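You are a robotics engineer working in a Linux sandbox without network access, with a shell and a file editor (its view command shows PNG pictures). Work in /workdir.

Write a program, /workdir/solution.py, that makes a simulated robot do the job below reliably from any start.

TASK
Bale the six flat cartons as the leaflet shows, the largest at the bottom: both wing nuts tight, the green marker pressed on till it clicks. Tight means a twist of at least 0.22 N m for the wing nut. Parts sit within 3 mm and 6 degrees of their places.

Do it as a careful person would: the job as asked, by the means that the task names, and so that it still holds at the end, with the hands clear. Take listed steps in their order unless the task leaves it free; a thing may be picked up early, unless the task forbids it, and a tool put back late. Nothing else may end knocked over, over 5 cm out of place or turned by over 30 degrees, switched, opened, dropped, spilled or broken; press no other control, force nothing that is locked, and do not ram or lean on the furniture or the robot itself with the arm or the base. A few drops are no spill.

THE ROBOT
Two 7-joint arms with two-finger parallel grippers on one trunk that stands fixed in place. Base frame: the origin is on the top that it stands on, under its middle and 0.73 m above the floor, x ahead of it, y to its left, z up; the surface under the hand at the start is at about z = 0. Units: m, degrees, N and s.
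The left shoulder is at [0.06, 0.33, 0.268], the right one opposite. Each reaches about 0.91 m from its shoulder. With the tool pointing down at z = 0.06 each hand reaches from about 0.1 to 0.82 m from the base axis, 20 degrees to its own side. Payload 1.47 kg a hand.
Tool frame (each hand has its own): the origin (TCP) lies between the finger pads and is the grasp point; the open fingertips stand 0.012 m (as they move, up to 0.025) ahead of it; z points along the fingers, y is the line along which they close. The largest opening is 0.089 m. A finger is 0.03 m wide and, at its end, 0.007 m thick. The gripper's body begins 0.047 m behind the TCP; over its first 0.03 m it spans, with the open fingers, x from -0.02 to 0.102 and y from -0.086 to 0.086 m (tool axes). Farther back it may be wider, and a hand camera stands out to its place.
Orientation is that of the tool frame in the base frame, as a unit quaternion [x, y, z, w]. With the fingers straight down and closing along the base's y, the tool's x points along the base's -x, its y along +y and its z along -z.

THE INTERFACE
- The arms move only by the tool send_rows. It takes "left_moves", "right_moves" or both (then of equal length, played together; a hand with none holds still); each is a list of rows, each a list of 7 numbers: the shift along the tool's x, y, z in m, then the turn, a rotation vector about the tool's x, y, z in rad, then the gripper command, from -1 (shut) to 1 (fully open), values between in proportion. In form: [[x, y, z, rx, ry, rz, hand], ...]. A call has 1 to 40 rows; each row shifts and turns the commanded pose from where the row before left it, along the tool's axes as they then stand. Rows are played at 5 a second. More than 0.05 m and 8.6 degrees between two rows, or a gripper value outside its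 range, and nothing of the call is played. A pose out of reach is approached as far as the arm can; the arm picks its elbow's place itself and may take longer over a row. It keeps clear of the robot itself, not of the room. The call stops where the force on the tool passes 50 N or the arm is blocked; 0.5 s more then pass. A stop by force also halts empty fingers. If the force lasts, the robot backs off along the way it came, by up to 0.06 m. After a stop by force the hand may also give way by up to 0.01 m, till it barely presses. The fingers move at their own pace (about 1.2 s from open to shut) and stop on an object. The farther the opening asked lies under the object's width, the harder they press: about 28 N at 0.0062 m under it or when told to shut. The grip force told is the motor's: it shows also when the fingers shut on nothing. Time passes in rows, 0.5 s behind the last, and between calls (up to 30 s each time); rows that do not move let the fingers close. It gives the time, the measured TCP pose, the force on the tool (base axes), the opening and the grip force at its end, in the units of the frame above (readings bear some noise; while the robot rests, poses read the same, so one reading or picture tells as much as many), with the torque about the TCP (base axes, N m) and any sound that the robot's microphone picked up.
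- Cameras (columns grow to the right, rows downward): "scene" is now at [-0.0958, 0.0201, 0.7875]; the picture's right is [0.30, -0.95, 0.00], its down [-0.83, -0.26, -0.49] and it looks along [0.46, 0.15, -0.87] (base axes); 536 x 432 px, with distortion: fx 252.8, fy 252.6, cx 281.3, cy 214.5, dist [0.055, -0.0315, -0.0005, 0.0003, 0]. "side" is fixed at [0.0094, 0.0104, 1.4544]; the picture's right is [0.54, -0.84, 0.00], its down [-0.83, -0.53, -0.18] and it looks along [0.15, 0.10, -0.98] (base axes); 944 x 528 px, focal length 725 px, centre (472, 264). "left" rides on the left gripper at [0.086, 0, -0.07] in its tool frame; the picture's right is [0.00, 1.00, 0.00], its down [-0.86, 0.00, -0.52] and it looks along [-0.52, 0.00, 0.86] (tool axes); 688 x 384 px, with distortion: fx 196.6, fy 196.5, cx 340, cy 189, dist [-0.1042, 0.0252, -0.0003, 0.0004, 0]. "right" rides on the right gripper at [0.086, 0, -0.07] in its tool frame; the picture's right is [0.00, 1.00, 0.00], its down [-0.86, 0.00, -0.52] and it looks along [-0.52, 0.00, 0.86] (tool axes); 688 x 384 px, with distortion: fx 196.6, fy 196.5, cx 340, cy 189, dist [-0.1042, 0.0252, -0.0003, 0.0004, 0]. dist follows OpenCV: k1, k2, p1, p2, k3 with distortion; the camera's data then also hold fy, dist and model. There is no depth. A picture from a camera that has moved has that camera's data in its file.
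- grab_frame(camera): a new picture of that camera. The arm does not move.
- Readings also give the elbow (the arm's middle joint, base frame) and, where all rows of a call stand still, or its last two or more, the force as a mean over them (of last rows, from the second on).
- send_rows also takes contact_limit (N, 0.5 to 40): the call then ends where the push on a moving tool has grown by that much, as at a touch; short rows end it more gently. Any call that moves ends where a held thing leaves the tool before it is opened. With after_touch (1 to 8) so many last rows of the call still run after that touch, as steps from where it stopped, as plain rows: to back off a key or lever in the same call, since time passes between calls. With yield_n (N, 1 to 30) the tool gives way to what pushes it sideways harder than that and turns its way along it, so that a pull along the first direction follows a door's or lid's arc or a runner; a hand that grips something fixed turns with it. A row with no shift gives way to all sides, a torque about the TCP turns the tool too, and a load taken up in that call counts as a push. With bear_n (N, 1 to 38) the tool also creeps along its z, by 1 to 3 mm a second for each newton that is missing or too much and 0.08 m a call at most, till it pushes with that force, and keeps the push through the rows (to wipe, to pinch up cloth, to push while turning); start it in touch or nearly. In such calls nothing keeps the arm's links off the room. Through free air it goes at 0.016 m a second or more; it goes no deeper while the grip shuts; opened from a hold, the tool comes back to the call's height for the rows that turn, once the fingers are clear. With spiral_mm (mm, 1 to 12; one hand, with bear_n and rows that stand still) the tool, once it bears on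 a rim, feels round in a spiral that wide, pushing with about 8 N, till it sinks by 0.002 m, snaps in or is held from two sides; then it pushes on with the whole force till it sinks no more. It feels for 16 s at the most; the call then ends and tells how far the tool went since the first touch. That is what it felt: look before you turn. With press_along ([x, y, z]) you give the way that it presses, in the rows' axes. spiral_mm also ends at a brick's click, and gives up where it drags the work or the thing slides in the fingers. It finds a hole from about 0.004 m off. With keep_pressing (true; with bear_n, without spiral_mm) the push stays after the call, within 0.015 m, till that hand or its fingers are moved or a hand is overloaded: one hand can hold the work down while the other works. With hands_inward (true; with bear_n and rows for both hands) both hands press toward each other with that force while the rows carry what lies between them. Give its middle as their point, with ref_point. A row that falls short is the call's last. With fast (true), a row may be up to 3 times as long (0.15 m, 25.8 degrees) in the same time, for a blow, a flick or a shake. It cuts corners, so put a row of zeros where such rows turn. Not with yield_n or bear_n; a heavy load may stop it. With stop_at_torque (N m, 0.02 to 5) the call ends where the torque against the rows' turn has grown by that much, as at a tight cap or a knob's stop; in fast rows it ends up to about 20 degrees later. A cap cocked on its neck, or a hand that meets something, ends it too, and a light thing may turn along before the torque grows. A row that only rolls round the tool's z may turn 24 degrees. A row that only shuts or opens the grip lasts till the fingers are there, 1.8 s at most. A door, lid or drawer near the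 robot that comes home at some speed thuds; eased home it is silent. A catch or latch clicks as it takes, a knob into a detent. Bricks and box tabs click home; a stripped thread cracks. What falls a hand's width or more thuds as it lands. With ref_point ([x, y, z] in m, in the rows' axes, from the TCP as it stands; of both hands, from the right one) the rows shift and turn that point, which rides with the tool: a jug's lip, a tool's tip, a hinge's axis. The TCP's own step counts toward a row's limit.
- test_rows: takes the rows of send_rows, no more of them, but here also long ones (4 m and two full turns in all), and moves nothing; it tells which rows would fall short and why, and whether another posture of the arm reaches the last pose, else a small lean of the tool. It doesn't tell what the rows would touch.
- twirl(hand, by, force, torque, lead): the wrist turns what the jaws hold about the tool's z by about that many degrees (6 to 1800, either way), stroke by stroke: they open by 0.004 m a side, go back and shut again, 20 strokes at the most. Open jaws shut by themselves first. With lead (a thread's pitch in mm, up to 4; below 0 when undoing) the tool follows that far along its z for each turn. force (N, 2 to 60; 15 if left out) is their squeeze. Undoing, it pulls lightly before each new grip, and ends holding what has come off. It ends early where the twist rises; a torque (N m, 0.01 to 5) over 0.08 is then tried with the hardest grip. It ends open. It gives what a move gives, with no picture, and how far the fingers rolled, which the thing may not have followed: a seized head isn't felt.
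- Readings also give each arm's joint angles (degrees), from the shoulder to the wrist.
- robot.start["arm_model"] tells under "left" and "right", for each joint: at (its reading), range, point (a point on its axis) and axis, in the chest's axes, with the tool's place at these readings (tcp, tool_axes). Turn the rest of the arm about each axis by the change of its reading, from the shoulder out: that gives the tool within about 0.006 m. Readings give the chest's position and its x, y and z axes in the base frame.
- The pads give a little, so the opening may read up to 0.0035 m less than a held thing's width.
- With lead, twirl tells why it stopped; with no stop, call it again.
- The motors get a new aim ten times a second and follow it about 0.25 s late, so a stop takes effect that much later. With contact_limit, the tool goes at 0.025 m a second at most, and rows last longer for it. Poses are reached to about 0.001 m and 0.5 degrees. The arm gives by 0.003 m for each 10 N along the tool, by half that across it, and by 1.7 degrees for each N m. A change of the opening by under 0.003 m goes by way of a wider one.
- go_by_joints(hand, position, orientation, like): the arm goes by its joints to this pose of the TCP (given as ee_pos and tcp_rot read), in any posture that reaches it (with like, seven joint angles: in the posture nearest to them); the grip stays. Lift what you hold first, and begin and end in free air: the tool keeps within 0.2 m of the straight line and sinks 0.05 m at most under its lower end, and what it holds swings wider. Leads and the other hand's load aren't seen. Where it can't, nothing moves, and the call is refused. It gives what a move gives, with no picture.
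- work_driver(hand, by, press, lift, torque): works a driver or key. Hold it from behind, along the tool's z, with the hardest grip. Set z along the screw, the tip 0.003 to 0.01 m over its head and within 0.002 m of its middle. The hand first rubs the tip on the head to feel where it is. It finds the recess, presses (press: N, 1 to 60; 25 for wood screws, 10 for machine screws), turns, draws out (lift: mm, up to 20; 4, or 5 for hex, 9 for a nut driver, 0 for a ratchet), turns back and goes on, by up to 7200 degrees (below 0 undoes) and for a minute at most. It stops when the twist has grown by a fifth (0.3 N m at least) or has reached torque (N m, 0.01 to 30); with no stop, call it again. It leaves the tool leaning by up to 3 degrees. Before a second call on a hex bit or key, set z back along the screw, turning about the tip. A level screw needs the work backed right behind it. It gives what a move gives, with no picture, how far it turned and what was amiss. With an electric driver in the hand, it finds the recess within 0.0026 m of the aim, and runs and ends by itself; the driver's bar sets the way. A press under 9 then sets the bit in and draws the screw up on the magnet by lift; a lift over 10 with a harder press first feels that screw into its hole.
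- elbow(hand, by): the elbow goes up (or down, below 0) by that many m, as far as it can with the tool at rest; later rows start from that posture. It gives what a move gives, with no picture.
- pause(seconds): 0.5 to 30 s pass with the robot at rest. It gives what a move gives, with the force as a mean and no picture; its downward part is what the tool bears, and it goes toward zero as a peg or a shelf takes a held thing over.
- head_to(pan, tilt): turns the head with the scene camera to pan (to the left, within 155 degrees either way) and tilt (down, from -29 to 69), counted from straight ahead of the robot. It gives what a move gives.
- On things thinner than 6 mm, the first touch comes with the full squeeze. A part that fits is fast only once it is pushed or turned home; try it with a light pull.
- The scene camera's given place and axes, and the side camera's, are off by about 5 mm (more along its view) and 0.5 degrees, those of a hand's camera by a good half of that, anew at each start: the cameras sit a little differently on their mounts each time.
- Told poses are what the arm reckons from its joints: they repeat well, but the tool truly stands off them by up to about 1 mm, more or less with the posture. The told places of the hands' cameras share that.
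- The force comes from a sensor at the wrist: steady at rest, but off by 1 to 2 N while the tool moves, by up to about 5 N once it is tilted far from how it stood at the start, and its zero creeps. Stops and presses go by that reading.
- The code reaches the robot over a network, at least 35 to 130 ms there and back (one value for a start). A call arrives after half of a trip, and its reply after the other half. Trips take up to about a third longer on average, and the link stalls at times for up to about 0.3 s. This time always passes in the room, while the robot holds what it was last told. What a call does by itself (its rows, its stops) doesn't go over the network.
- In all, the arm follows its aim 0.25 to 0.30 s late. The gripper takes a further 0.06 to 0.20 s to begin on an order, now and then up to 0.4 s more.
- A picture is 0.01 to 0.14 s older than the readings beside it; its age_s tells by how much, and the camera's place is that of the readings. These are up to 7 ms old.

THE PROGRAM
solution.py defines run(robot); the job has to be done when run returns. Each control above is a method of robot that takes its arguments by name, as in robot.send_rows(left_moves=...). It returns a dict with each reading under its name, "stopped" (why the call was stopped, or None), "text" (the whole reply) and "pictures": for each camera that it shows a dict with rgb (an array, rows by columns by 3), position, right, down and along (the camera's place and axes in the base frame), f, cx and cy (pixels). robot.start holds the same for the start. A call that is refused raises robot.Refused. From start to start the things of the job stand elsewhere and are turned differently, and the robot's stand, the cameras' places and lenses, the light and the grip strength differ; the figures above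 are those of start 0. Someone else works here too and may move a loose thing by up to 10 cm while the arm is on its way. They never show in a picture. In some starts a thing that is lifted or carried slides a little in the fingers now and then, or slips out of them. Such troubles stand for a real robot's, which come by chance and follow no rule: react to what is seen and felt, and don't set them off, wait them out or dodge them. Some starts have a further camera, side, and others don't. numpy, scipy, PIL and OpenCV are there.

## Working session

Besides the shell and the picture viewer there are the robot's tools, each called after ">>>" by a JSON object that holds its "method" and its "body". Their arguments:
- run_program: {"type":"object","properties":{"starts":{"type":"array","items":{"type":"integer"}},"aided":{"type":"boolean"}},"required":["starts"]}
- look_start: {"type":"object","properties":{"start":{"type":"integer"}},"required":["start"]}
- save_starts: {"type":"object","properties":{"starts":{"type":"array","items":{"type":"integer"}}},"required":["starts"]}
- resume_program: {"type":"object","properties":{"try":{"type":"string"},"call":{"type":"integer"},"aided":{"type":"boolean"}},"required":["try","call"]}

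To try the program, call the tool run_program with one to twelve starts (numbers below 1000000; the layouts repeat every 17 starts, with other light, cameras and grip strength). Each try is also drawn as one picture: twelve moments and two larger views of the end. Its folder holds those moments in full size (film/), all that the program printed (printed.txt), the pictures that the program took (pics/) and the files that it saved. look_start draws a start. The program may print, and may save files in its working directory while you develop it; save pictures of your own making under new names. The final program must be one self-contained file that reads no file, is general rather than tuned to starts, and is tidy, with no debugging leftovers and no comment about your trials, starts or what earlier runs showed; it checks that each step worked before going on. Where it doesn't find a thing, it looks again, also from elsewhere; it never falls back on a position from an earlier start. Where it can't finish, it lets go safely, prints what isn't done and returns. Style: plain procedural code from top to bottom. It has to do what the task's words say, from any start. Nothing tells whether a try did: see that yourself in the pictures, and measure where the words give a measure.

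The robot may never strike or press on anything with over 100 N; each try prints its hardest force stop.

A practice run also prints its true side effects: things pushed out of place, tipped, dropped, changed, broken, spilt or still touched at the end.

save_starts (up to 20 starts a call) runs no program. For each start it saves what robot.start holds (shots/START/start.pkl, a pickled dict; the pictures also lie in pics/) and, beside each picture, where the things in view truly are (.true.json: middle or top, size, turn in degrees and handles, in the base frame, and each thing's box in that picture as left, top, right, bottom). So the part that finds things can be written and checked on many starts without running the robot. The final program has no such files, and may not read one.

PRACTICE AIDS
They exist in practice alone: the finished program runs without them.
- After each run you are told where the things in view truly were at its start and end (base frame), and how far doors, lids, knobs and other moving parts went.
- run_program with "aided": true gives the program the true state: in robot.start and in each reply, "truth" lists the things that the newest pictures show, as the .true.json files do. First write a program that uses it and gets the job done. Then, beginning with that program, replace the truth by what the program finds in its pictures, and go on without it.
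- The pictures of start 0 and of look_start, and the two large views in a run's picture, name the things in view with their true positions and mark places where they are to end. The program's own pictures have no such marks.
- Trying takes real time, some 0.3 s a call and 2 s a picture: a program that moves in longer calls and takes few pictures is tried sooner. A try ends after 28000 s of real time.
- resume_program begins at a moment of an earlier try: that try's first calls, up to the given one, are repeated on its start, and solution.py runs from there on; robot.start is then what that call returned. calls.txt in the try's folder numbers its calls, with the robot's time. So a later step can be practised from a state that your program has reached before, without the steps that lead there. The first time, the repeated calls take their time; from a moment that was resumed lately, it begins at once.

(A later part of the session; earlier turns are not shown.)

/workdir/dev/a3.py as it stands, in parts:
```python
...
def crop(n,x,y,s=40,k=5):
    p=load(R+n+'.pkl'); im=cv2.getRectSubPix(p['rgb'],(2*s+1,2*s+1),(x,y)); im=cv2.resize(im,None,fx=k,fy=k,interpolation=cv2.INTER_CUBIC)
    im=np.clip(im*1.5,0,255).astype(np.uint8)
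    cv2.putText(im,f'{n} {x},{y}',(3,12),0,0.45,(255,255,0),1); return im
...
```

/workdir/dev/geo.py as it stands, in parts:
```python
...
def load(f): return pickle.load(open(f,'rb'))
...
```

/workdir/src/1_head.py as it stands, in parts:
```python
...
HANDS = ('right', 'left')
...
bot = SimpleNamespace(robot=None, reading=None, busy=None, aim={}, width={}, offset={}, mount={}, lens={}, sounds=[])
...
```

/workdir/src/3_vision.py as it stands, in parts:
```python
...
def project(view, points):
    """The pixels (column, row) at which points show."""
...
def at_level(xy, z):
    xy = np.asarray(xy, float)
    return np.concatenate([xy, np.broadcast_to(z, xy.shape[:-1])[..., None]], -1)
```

```bash
cd /workdir && cat > dev/mont.py <<'EOF'
import sys,pickle,numpy as np,cv2
# usage: mont.py out cols scale [crop=x0,y0,x1,y1] files...
out,cols,sc=sys.argv[1],int(sys.argv[2]),float(sys.argv[3]); fs=sys.argv[4:]; crop=None
if fs[0].startswith('crop='): crop=[int(v) for v in fs[0][5:].split(',')]; fs=fs[1:]
ims=[]
for f in fs:
    if f.endswith('.pkl'):
        im=pickle.load(open(f,'rb'))['rgb']
        if im.ndim<3: im=cv2.imdecode(im,1)
        im=im[...,::-1]
    else: im=cv2.imread(f)
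    if crop: im=im[crop[1]:crop[3],crop[0]:crop[2]]
    im=cv2.resize(np.ascontiguousarray(im),None,fx=sc,fy=sc,interpolation=cv2.INTER_CUBIC if sc>1 else cv2.INTER_AREA)
    cv2.putText(im,'/'.join(p for p in f[:-4].split('/')[-3:] if p not in('v','runs')),(3,12),0,0.4,(0,255,255),1); ims.append(im)
H=max(i.shape[0] for i in ims); W=max(i.shape[1] for i in ims)
ims=[cv2.copyMakeBorder(i,0,H-i.shape[0],0,W-i.shape[1],0) for i in ims]
while len(ims)%cols: ims.append(np.zeros_like(ims[0]))
cv2.imwrite('/workdir/pics/'+out+'.png',np.vstack([np.hstack(ims[i:i+cols]) for i in range(0,len(ims),cols)]))
EOF
python dev/mont.py m 2 1 runs/025_start11/v/00[1-6]*.pkl; cat dev/a2.py; python - <<'EOF'
import pickle
d=pickle.load(open('/workdir/runs/025_start11/v/003_survey_.pkl','rb'))
print({k:v for k,v in d.items() if k not in('rgb','truth')})
for t in d['truth']: print(t)
EOF
```

```text
from geo import *
from scipy.ndimage import map_coordinates, gaussian_filter1d
ps=[load(f'../runs/003_start0/board{i}.pkl') for i in range(8)]
def rim(p,c,z,r0):
    g=p['rgb'][...,0].astype(float)
    a=np.linspace(0,2*np.pi,48,endpoint=False); rs=np.arange(r0-0.004,r0+0.004,0.0001)
    c=np.array(c,float)
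    for it in range(4):
        X=np.stack([c[0]+np.outer(np.cos(a),rs),c[1]+np.outer(np.sin(a),rs),np.full((48,len(rs)),z)],-1)
        uv=proj(p,X); v=map_coordinates(g,[uv[...,1],uv[...,0]],order=3,mode='nearest')
        d=gaussian_filter1d(v,3,axis=1,order=1); r=rs[d.argmax(1)]
        A=np.c_[np.cos(a),np.sin(a),np.ones(48)]; w=np.ones(48)
        for k in range(4):
            s=np.linalg.lstsq(A*w[:,None],r*w,rcond=None)[0]; e=r-A@s; w=1/np.sqrt(1+(e/0.0003)**2)
        c=c+s[:2]
    return c,s[2],np.median(abs(e))
obs=[]
H=[(1,1),(1,-1),(-1,1),(-1,-1)]
for i,p in enumerate(ps):
    for j,(a,b) in enumerate(H):
        c,r,e=rim(p,(0.313+a*0.102,0.153+b*0.06),0.018,0.0085)
        uv=proj(p,[*c,0.018])
        if e<0.0004 and 0.007<r<0.0095: obs.append((i,j,uv))
        print(i,j,(c*1000).round(1),round(r*1000,2),round(e*1000,2),uv.round(0))
def res(x,show=False):
    out=[]
    for i,j,uv in obs:
        c,R=cam(ps[i]); c2=c+R@x[:3]; R2=R@Rot.from_rotvec(x[3:6]).as_matrix()
        X=np.array([x[6],x[7],x[8]])+Rot.from_euler('z',x[9]).apply([H[j][0]*x[10],H[j][1]*x[11],0])
        out+=list(proj(ps[i],X,c2,R2)-uv)
    return np.array(out)
s=least_squares(res,[0,0,0,0,0,0,.313,.153,.018,0,.102,.06],x_scale=0.001)
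print(s.x*1000, np.degrees(s.x[3:6]), s.fun.std()); print(np.sqrt(np.diag(np.linalg.inv(s.jac.T@s.jac)))*s.fun.std()*1000)
print(s.fun.reshape(-1,2).round(2).T)
np.save('cal0.npy',s.x)
{'hand': 'right', 'place': array([  0.3494   ,  -0.2692   ,   0.3302   , -90.       ,  -0.1620812,
         0.1620812]), 'position': array([ 0.3483, -0.1833,  0.3996]), 'right': array([ 1.0e+00, -2.0e-04, -3.5e-03]), 'down': array([ 0.0015, -0.855 ,  0.5186]), 'along': array([-0.0031, -0.5186, -0.855 ]), 'f': 196.6, 'cx': 340.0, 'cy': 189.0, 'fy': 196.5, 'dist': array([-0.1042,  0.0252, -0.0003,  0.0004,  0.    ]), 'model': 'radial', 'age_s': 0.111, 'mount': array([0., 0., 0., 0., 0., 0.]), 'offset': array([0., 0., 0.]), 'board': None, 'opening': 0.0888, 'stack': ['bale:', 'survey:'], 'call': 12}
{'name': 'guide post', 'centre': [0.221, -0.211, 0.043], 'size': [0.016, 0.016, 0.08], 'yaw': 90.0, 'tilt': 0, 'foot_top_z': [0.003, 0.083]}
{'name': 'guide post', 'centre': [0.269, -0.211, 0.043], 'size': [0.016, 0.016, 0.08], 'yaw': 90.0, 'tilt': 0, 'foot_top_z': [0.003, 0.083]}
{'name': 'guide post', 'centre': [0.221, -0.259, 0.043], 'size': [0.016, 0.016, 0.08], 'yaw': 90.0, 'tilt': 0, 'foot_top_z': [0.003, 0.083]}
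{'name': 'guide post', 'centre': [0.269, -0.259, 0.043], 'size': [0.016, 0.016, 0.08], 'yaw': 90.0, 'tilt': 0, 'foot_top_z': [0.003, 0.083]}
{'name': 'large flat carton', 'centre': [0.315, 0.422, 0.098], 'size': [0.22, 0.18, 0.007], 'yaw': 0.0, 'tilt': 92, 'foot_top_z': [0.008, 0.188]}
{'name': 'large flat carton', 'centre': [0.315, 0.354, 0.098], 'size': [0.22, 0.18, 0.007], 'yaw': 0.0, 'tilt': 92, 'foot_top_z': [0.008, 0.188]}
{'name': 'medium flat carton', 'centre': [0.315, 0.392, 0.086], 'size': [0.19, 0.155, 0.007], 'yaw': 0.0, 'tilt': 90, 'foot_top_z': [0.008, 0.163]}
{'name': 'medium flat carton', 'centre': [0.315, 0.29, 0.086], 'size': [0.19, 0.155, 0.007], 'yaw': 0.0, 'tilt': 90, 'foot_top_z': [0.008, 0.163]}
{'name': 'small flat carton', 'centre': [0.315, 0.324, 0.073], 'size': [0.16, 0.13, 0.007], 'yaw': 0.0, 'tilt': 90, 'foot_top_z': [0.008, 0.138]}
{'name': 'small flat carton', 'centre': [0.315, 0.256, 0.073], 'size': [0.16, 0.13, 0.007], 'yaw': 0.0, 'tilt': 90, 'foot_top_z': [0.008, 0.138]}
{'name': 'press bar', 'centre': [0.336, -0.363, 0.014], 'size': [0.27, 0.032, 0.028], 'yaw': -176.0, 'tilt': 0, 'foot_top_z': [0.0, 0.028]}
{'name': 'wing nut', 'centre': [0.344, -0.17, 0.012], 'size': [0.046, 0.019, 0.023], 'yaw': 92.0, 'tilt': 0, 'foot_top_z': [0.0, 0.023]}
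{'name': 'wing nut', 'centre': [0.405, -0.157, 0.012], 'size': [0.046, 0.019, 0.023], 'yaw': 42.0, 'tilt': 0, 'foot_top_z': [0.0, 0.023]}
{'name': 'bale marker', 'centre': [0.44, -0.23, 0.009], 'size': [0.028, 0.028, 0.018], 'yaw': -174.0, 'tilt': 0, 'foot_top_z': [0.0, 0.018]}
{'name': 'green return box lid flap', 'centre': [0.33, -0.475, 0.002], 'handles': [[0.33, -0.457, 0.002]], 'moves': 'turns', 'axis': [1.0, 0.0, 0.0], 'pivot': [0.33, -0.499, 0.002], 'now': -0.0, 'shut_open': [90.0, 0.0]}
{'name': 'green return box lid', 'centre': [0.33, -0.555, 0.002], 'moves': 'turns', 'axis': [1.0, 0.0, 0.0], 'pivot': [0.33, -0.612, 0.002], 'now': -0.0, 'shut_open': [90.0, 0.0]}
```

View /workdir/pics/m.png

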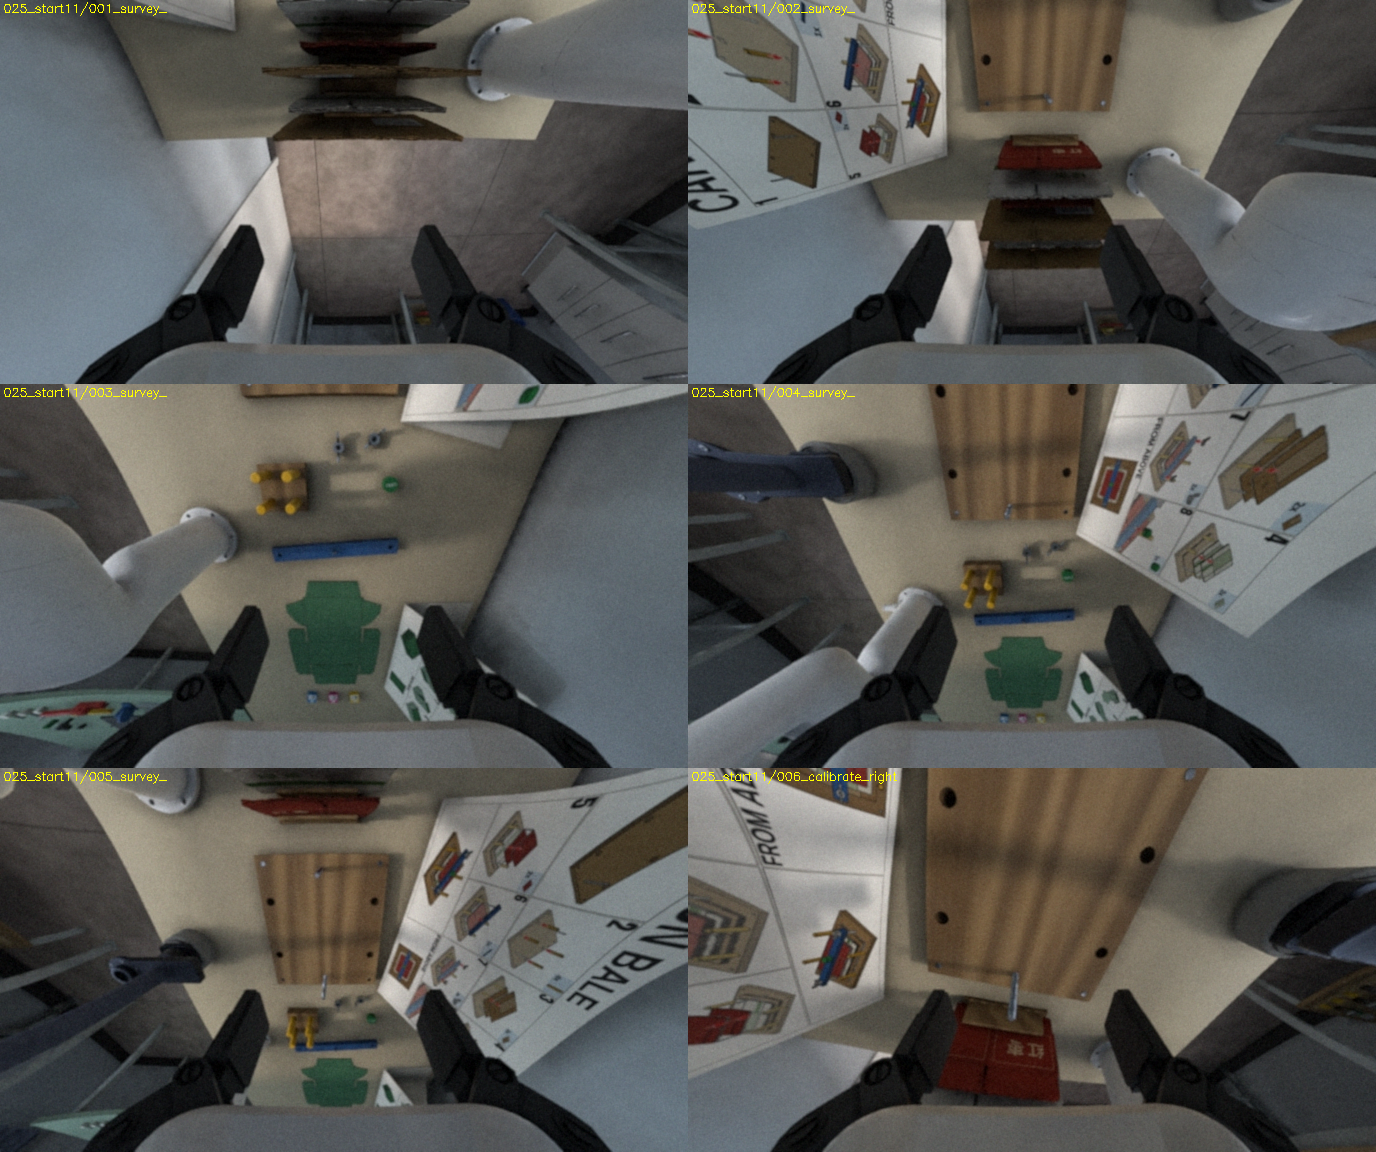

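```bash
cd /workdir && python dev/mont.py m 3 1.5 crop=180,20,500,320 runs/025_start11/v/{014,015,022,028,034,040,041,042,043,045,046,047}*.pkl
```

```text
(no output)
```

View /workdir/pics/m.png

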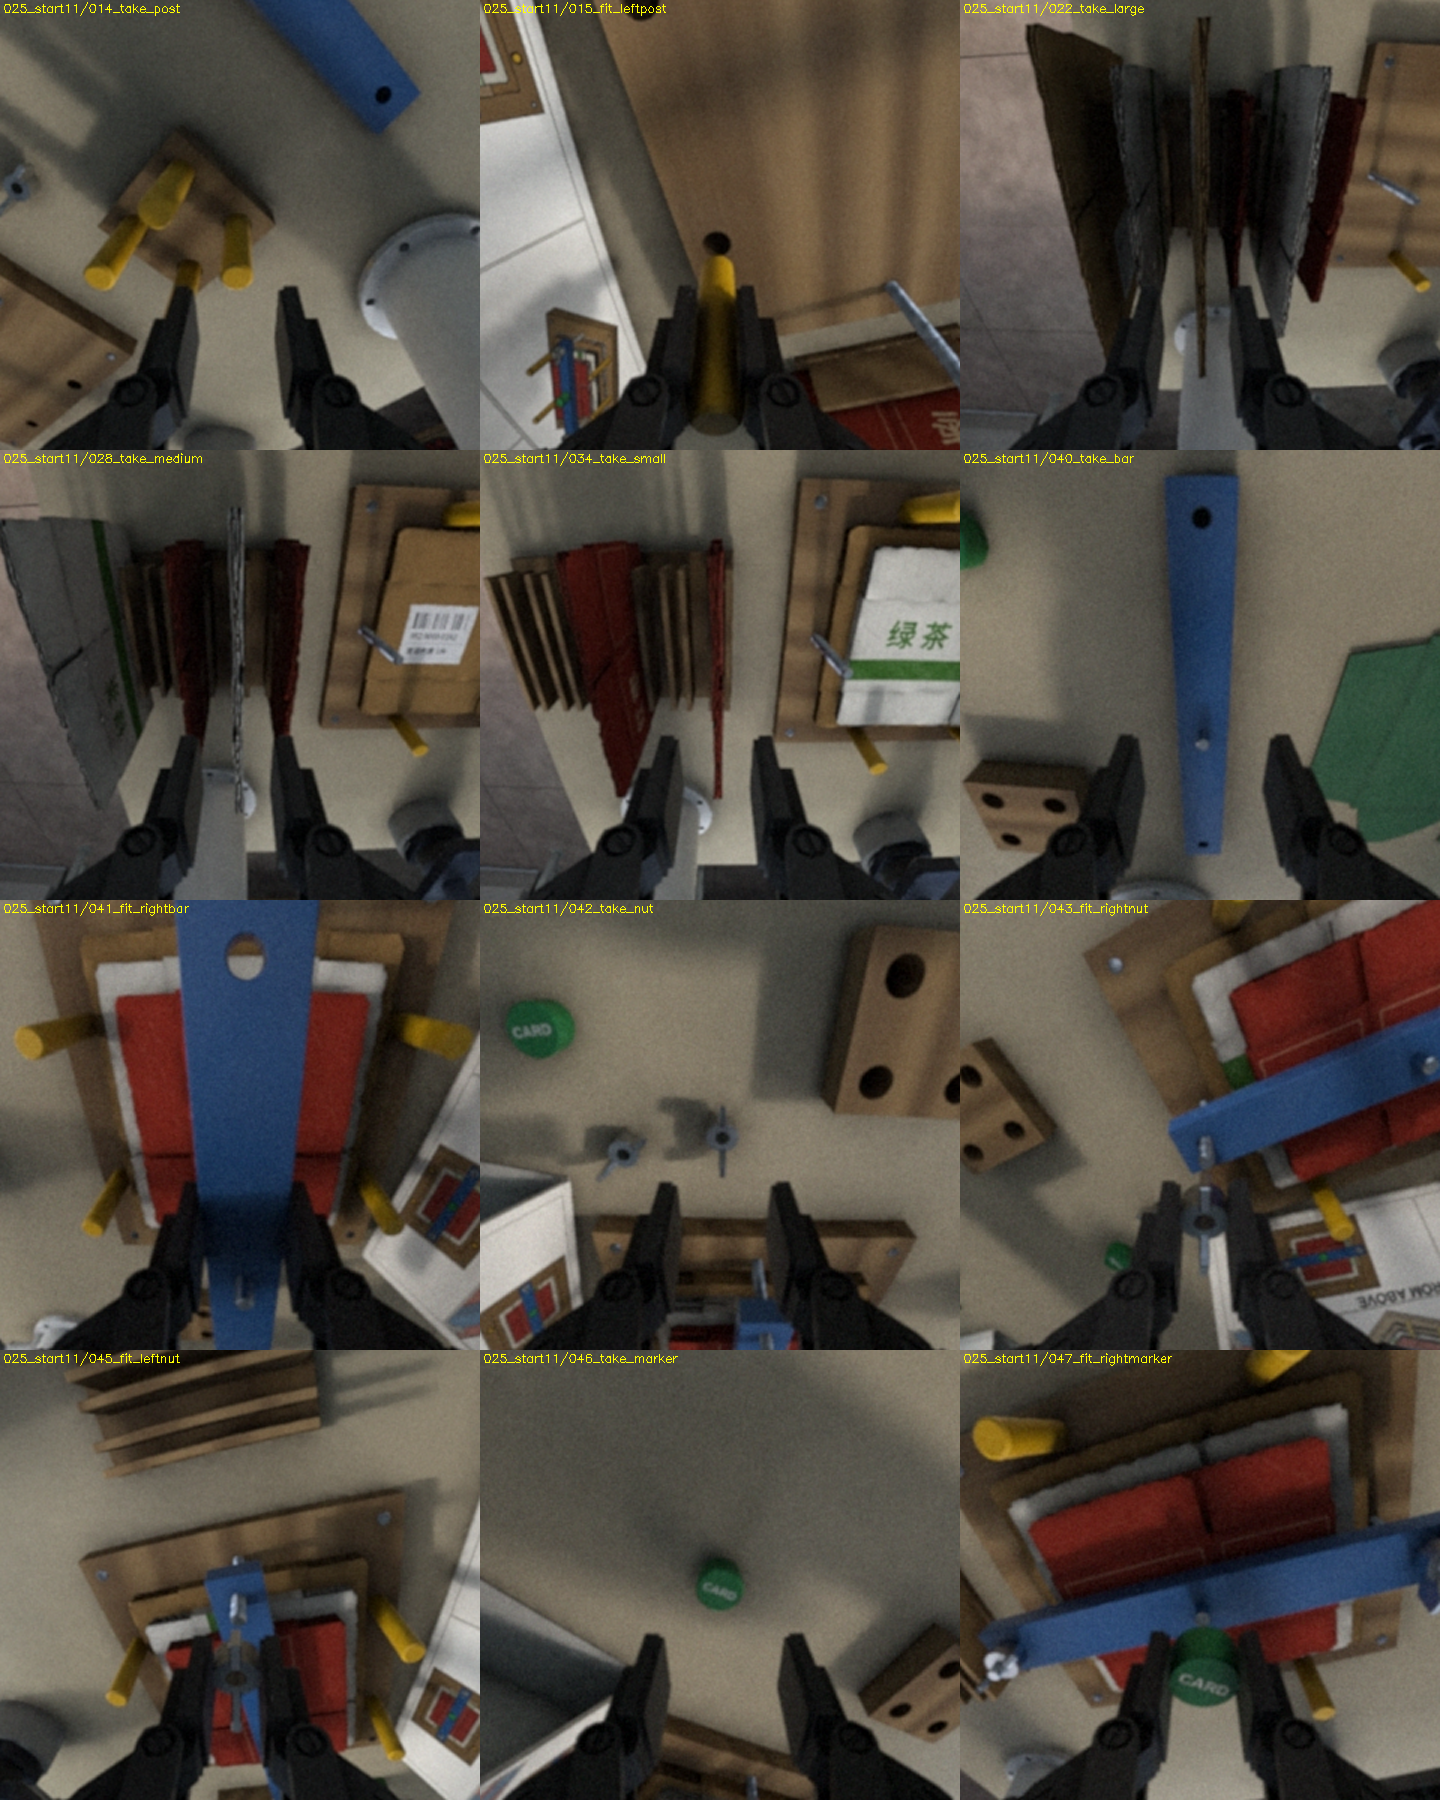

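```bash
cd /workdir && python dev/mont.py m 3 1.3 crop=160,0,520,300 runs/025_start11/v/{023,024,026,029,032,035,038,039}*.pkl runs/025_start2/v/{023,026,032,038}*.pkl; ls runs/025_start2/v | sed -n 22,42p | tr '\n' ' '
```

```text
022_take_post.pkl 023_fit_leftpost.pkl 024_take_large.pkl 025_square_carton_large.pkl 026_square_carton_large.pkl 027_take_large.pkl 028_square_carton_large.pkl 029_square_carton_large.pkl 030_take_medium.pkl 031_square_carton_medium.pkl 032_square_carton_medium.pkl 033_take_medium.pkl 034_square_carton_medium.pkl 035_square_carton_medium.pkl 036_take_small.pkl 037_square_carton_small.pkl 038_square_carton_small.pkl 039_take_small.pkl 040_square_carton_small.pkl 041_square_carton_small.pkl 042_take_bar.pkl 
```

View /workdir/pics/m.png

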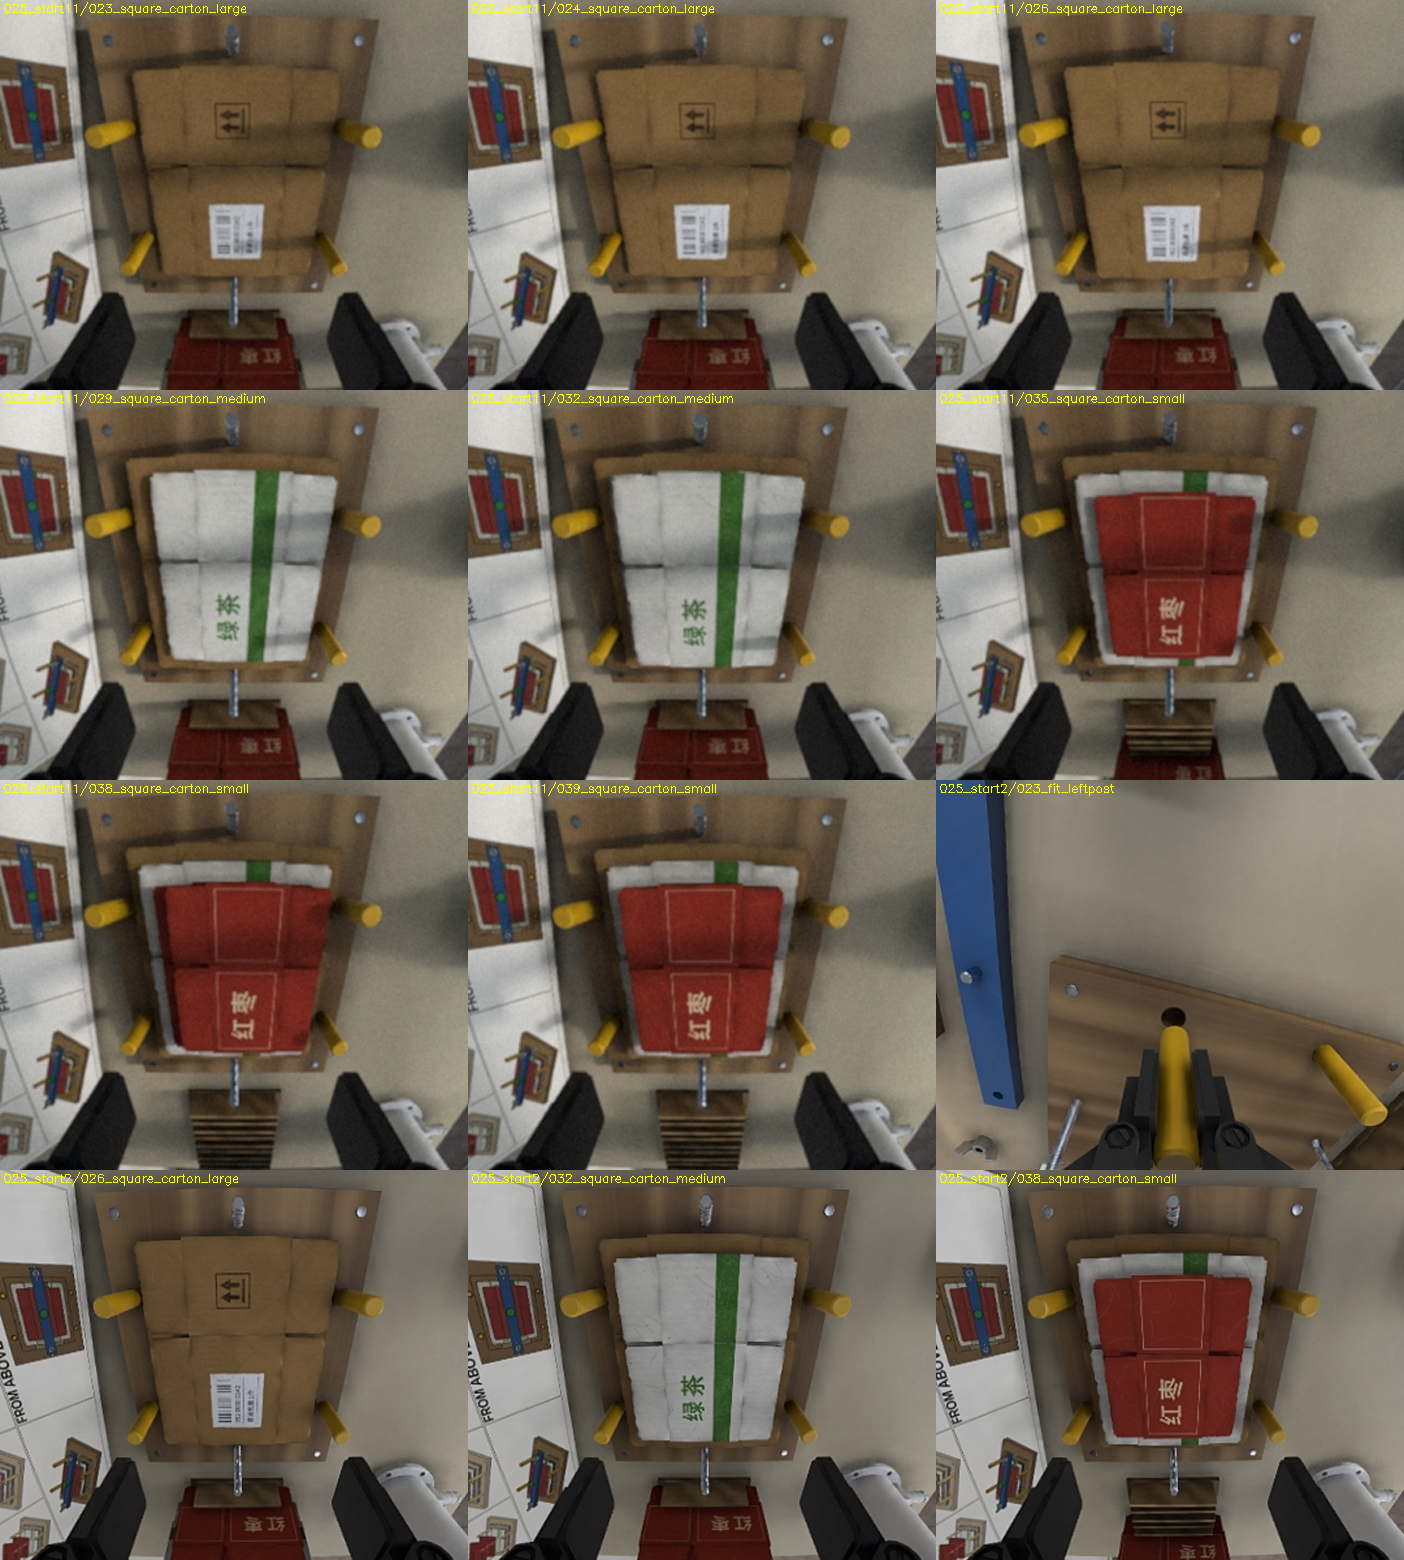

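```bash
cd /workdir && python - <<'EOF'
import json,glob,numpy as np
for s in range(17):
    ts={}
    for f in glob.glob(f'shots/{s}/pics/*.true.json'):
        d=json.load(open(f)); d=d['things'] if isinstance(d,dict) else d
        for t in d: ts[(t['name'],tuple(t.get('centre',t.get('top',[]))))]=t
    ts=list(ts.values())
    B=np.mean([t['centre'][:2] for t in ts if 'guide post' in t['name']],0)+[.07,.285]
    o=f'{s} B {B.round(3)} '
    for t in ts:
        n=t['name']
        if 'leaflet' in n or 'sheet' in n: o+=f"| L {t['centre']} {t['yaw']} " + (str(t['size'])+str(t['tilt']) if s==0 else '')
    for k in ('press bar','wing nut','bale marker'):
        for t in ts:
            if k in t['name']: o+=f"| {k[-3:]} {t['centre'][:2]} " +(str(t['yaw']) if k=='press bar' else '')
    print(o)
    if s==0: print(set(t['name'] for t in ts))
EOF
```

```text
0 B [0.315 0.15 ] | L [0.569, 0.198, 0.133] -95.0 [0.42, 0.193, 0.265]0| bar [0.239, -0.042] 5.0| nut [0.348, -0.128] | nut [0.431, -0.255] | ker [0.528, -0.097] 
{'press bar', 'large flat carton', 'small flat carton', 'leaflet', 'wing nut', 'bale marker', 'guide post', 'medium flat carton'}
1 B [0.315 0.1  ] | L [0.563, 0.194, 0.133] -89.0 | bar [0.34, -0.099] -7.0| nut [0.209, -0.278] | nut [0.296, -0.263] | ker [0.462, -0.188] 
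2 B [0.315 0.1  ] | L [0.58, 0.137, 0.133] -97.0 | bar [0.215, -0.096] 2.0| nut [0.38, -0.279] | nut [0.44, -0.128] | ker [0.645, -0.139] 
3 B [0.265 0.15 ] | L [0.554, 0.109, 0.133] -94.0 | bar [0.257, -0.034] -3.0| nut [0.334, -0.148] | nut [0.343, -0.248] | ker [0.396, -0.181] 
4 B [0.315 0.15 ] | L [0.614, 0.15, 0.133] -90.0 | bar [0.363, -0.028] -5.0| nut [0.159, -0.205] | nut [0.379, -0.1] | ker [0.499, -0.106] 
5 B [0.315 0.1  ] | L [0.578, 0.051, 0.133] -95.0 | bar [0.313, -0.304] -13.0| nut [0.327, -0.135] | nut [0.406, -0.131] | ker [0.429, -0.206] 
6 B [0.315 0.3  ] | bar [0.119, -0.07] -71.0| nut [0.332, -0.031] | nut [0.397, 0.027] | ker [0.519, -0.023] 
7 B [0.315 0.1  ] | L [0.578, 0.174, 0.133] -84.0 | bar [0.328, -0.094] 0.0| nut [0.41, -0.159] | nut [0.546, -0.088] | ker [0.491, -0.188] 
8 B [0.315 0.1  ] | L [0.589, 0.158, 0.133] -93.0 | bar [0.314, -0.094] 6.0| nut [0.321, -0.259] | nut [0.494, -0.192] | ker [0.51, -0.25] 
9 B [0.315 0.1  ] | L [0.594, 0.161, 0.133] -93.0 | bar [0.345, -0.088] -1.0| nut [0.459, -0.147] | nut [0.482, -0.273] | ker [0.605, -0.121] 
10 B [0.315 0.1  ] | L [0.565, 0.14, 0.133] -94.0 | bar [0.262, -0.096] -179.0| nut [0.268, -0.284] | nut [0.511, -0.129] | ker [0.445, -0.155] 
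11 B [0.315 0.05 ] | L [0.58, 0.061, 0.133] -100.0 | bar [0.336, -0.363] -176.0| nut [0.344, -0.17] | nut [0.405, -0.157] | ker [0.44, -0.23] 
12 B [0.315 0.2  ] | L [0.601, 0.224, 0.133] -90.0 | bar [0.108, 0.113] -96.0| nut [0.404, -0.077] | nut [0.302, -0.18] | ker [0.602, -0.091] 
13 B [0.315 0.2  ] | L [0.617, 0.224, 0.133] -91.0 | bar [0.364, 0.017] 5.0| nut [0.349, -0.158] | nut [0.445, -0.057] | ker [0.523, -0.108] 
14 B [0.315 0.1  ] | L [0.608, 0.09, 0.133] -90.0 | bar [0.33, -0.081] 2.0| nut [0.373, -0.272] | nut [0.442, -0.169] | ker [0.44, -0.224] 
15 B [0.315 0.3  ] | L [0.618, 0.279, 0.133] -91.0 | bar [0.297, 0.099] -6.0| nut [0.337, -0.036] | nut [0.482, 0.063] | ker [0.605, -0.004] 
16 B [0.315 0.1  ] | L [0.594, 0.18, 0.133] -83.0 | bar [0.245, -0.075] -15.0| nut [0.315, -0.253] | nut [0.367, -0.298] | ker [0.43, -0.103] 
```

```bash
cd /workdir && ls shots/*/pics/*side.png | tr '\n' ' '; python dev/mont.py m 4 0.7 $(for s in 0 1 2 3 4 5 6 7 8 9 10 11; do ls shots/$s/pics/*scene.png; done)
```

```text
shots/0/pics/000_side.png shots/1/pics/000_side.png shots/10/pics/000_side.png shots/11/pics/000_side.png shots/12/pics/000_side.png shots/13/pics/000_side.png shots/14/pics/000_side.png shots/15/pics/000_side.png shots/16/pics/000_side.png shots/2/pics/000_side.png shots/3/pics/000_side.png shots/4/pics/000_side.png shots/5/pics/000_side.png shots/6/pics/000_side.png shots/7/pics/000_side.png shots/8/pics/000_side.png shots/9/pics/000_side.png 
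```

View /workdir/pics/m.png

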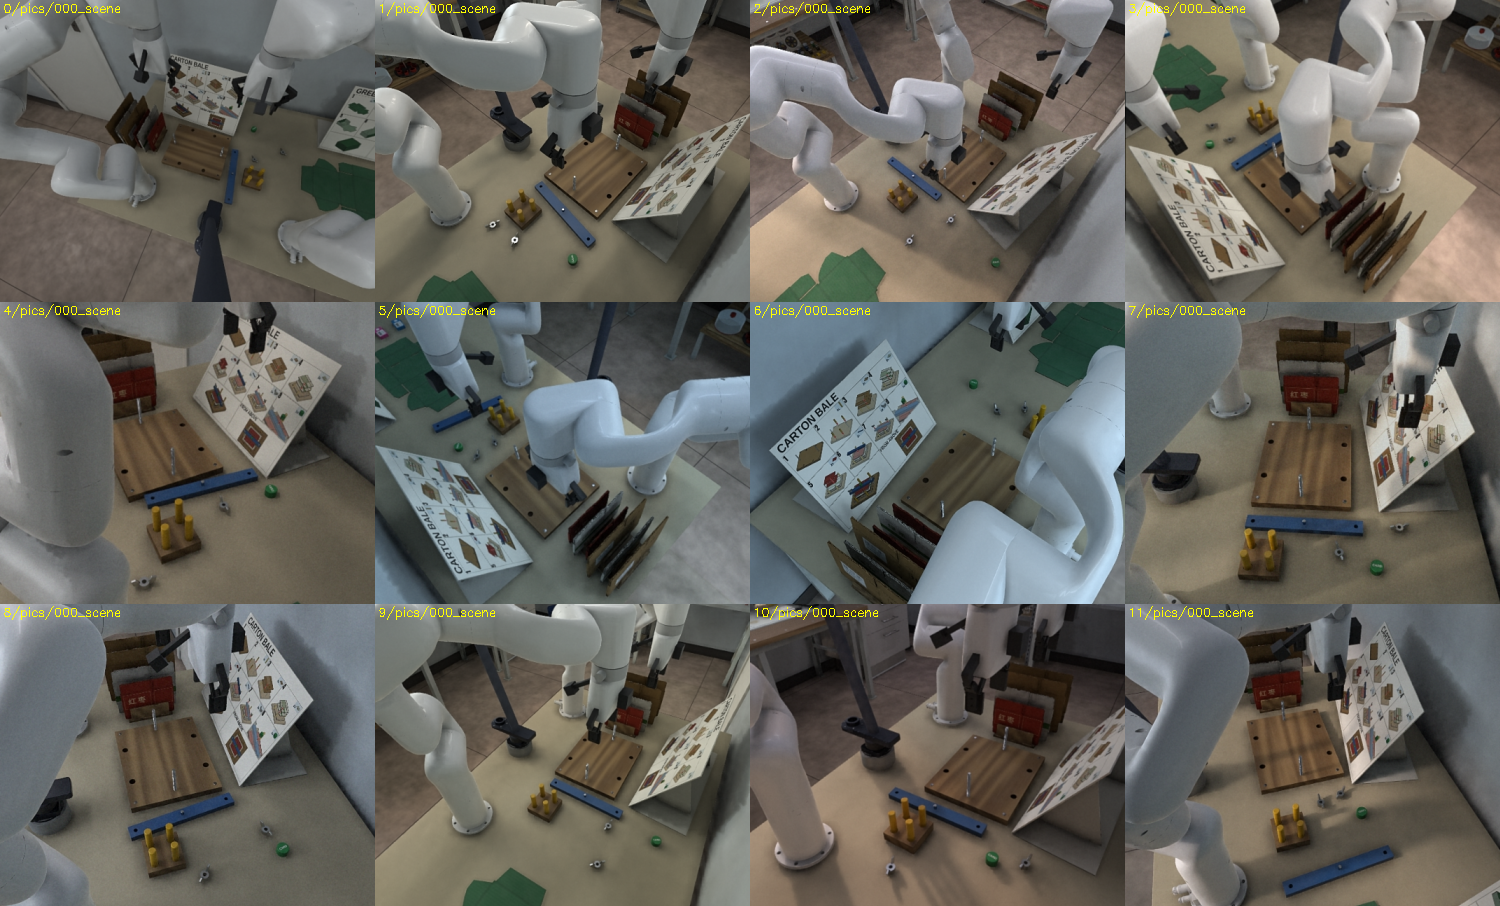

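```bash
cd /workdir && tail -22 runs/025_start6/log.txt | cut -c1-230; echo; tail -16 runs/025_start2/log.txt | cut -c1-230; python - <<'EOF'
import pickle,glob,numpy as np,cv2,sys
sys.path.insert(0,'/workdir')
import importlib,types
src=''.join(open(f).read() for f in sorted(glob.glob('src/*.py'))); exec(src)
for h in HANDS: bot.mount[h]=np.zeros(6); bot.offset[h]=np.zeros(3)
out=[]
for r in ('025_start2','025_start6','025_start11','023_start1'):
    xs,ys=np.meshgrid(np.arange(0.9,-0.1,-0.003),np.arange(0.8,-0.8,-0.003),indexing='ij')
    best=np.full(xs.shape,9.); o=np.zeros(xs.shape+(3,),np.uint8)
    for f in sorted(glob.glob(f'runs/{r}/v/*survey*.pkl'))[:5]:
        v=SimpleNamespace(**pickle.load(open(f,'rb'))); v.rgb=cv2.imdecode(v.rgb,1)
        uv=project(v,at_level(np.stack([xs,ys],-1),0)).astype(np.float32)
        im=cv2.remap(v.rgb,uv[...,0],uv[...,1],1)
        d=np.hypot(xs-v.position[0],ys-v.position[1])+9*~((uv[...,1]>0)&(uv[...,1]<330)&(uv[...,0]>0)&(uv[...,0]<687))+.5*(uv[...,1]>220)
        o[d<best]=im[d<best]; best=np.minimum(best,d)
    for x in (0.7,0.75,0.8): o[int((0.9-x)/0.003),::4]=(255,0,0)
    out.append(o[...,::-1])
cv2.imwrite('pics/m.png',np.vstack([np.hstack(out[:2]),np.hstack(out[2:])]))
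EOF
```

```text
  File "solution.py", line 698, in run
    bale()
    ~~~~^^
  File "solution.py", line 743, in g
    r = f(*a, **k)
  File "solution.py", line 674, in bale
    square_carton(kind, BOARD_TOP + count * CARTON_THICK)
    ~~~~~~~~~~~~~^^^^^^^^^^^^^^^^^^^^^^^^^^^^^^^^^^^^^^^^
  File "solution.py", line 743, in g
    r = f(*a, **k)
  File "solution.py", line 582, in square_carton
    push_edge(kind, level, side)
    ~~~~~~~~~^^^^^^^^^^^^^^^^^^^
  File "solution.py", line 743, in g
    r = f(*a, **k)
  File "solution.py", line 559, in push_edge
    travel(hand, shifted(outer, [0, 0, 0.014]), 0)
    ~~~~~~^^^^^^^^^^^^^^^^^^^^^^^^^^^^^^^^^^^^^^^^
  File "solution.py", line 278, in travel
    raise Trouble('there is no clear way')
<run_path>.Trouble: there is no clear way


  File "solution.py", line 743, in g
    r = f(*a, **k)
  File "solution.py", line 640, in set_marker
    hand, drop = take('marker', [spot(job.board, 0.15, yaw) for yaw in EVERY_WAY])
                 ~~~~^^^^^^^^^^^^^^^^^^^^^^^^^^^^^^^^^^^^^^^^^^^^^^^^^^^^^^^^^^^^^
  File "solution.py", line 743, in g
    r = f(*a, **k)
  File "solution.py", line 436, in take
    hand, (grasp, hover), width = choose([(hand, [grasp, shifted(grasp, [0, 0, 0.07])], width)
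                                  ~~~~~~^^^^^^^^^^^^^^^^^^^^^^^^^^^^^^^^^^^^^^^^^^^^^^^^^^^^^^
                                          for hand in hands for grasp, width in grasps(kind, place)])
                                          ^^^^^^^^^^^^^^^^^^^^^^^^^^^^^^^^^^^^^^^^^^^^^^^^^^^^^^^^^^^
  File "solution.py", line 255, in choose
    raise Trouble('no hand can get there')
<run_path>.Trouble: no hand can get there
```

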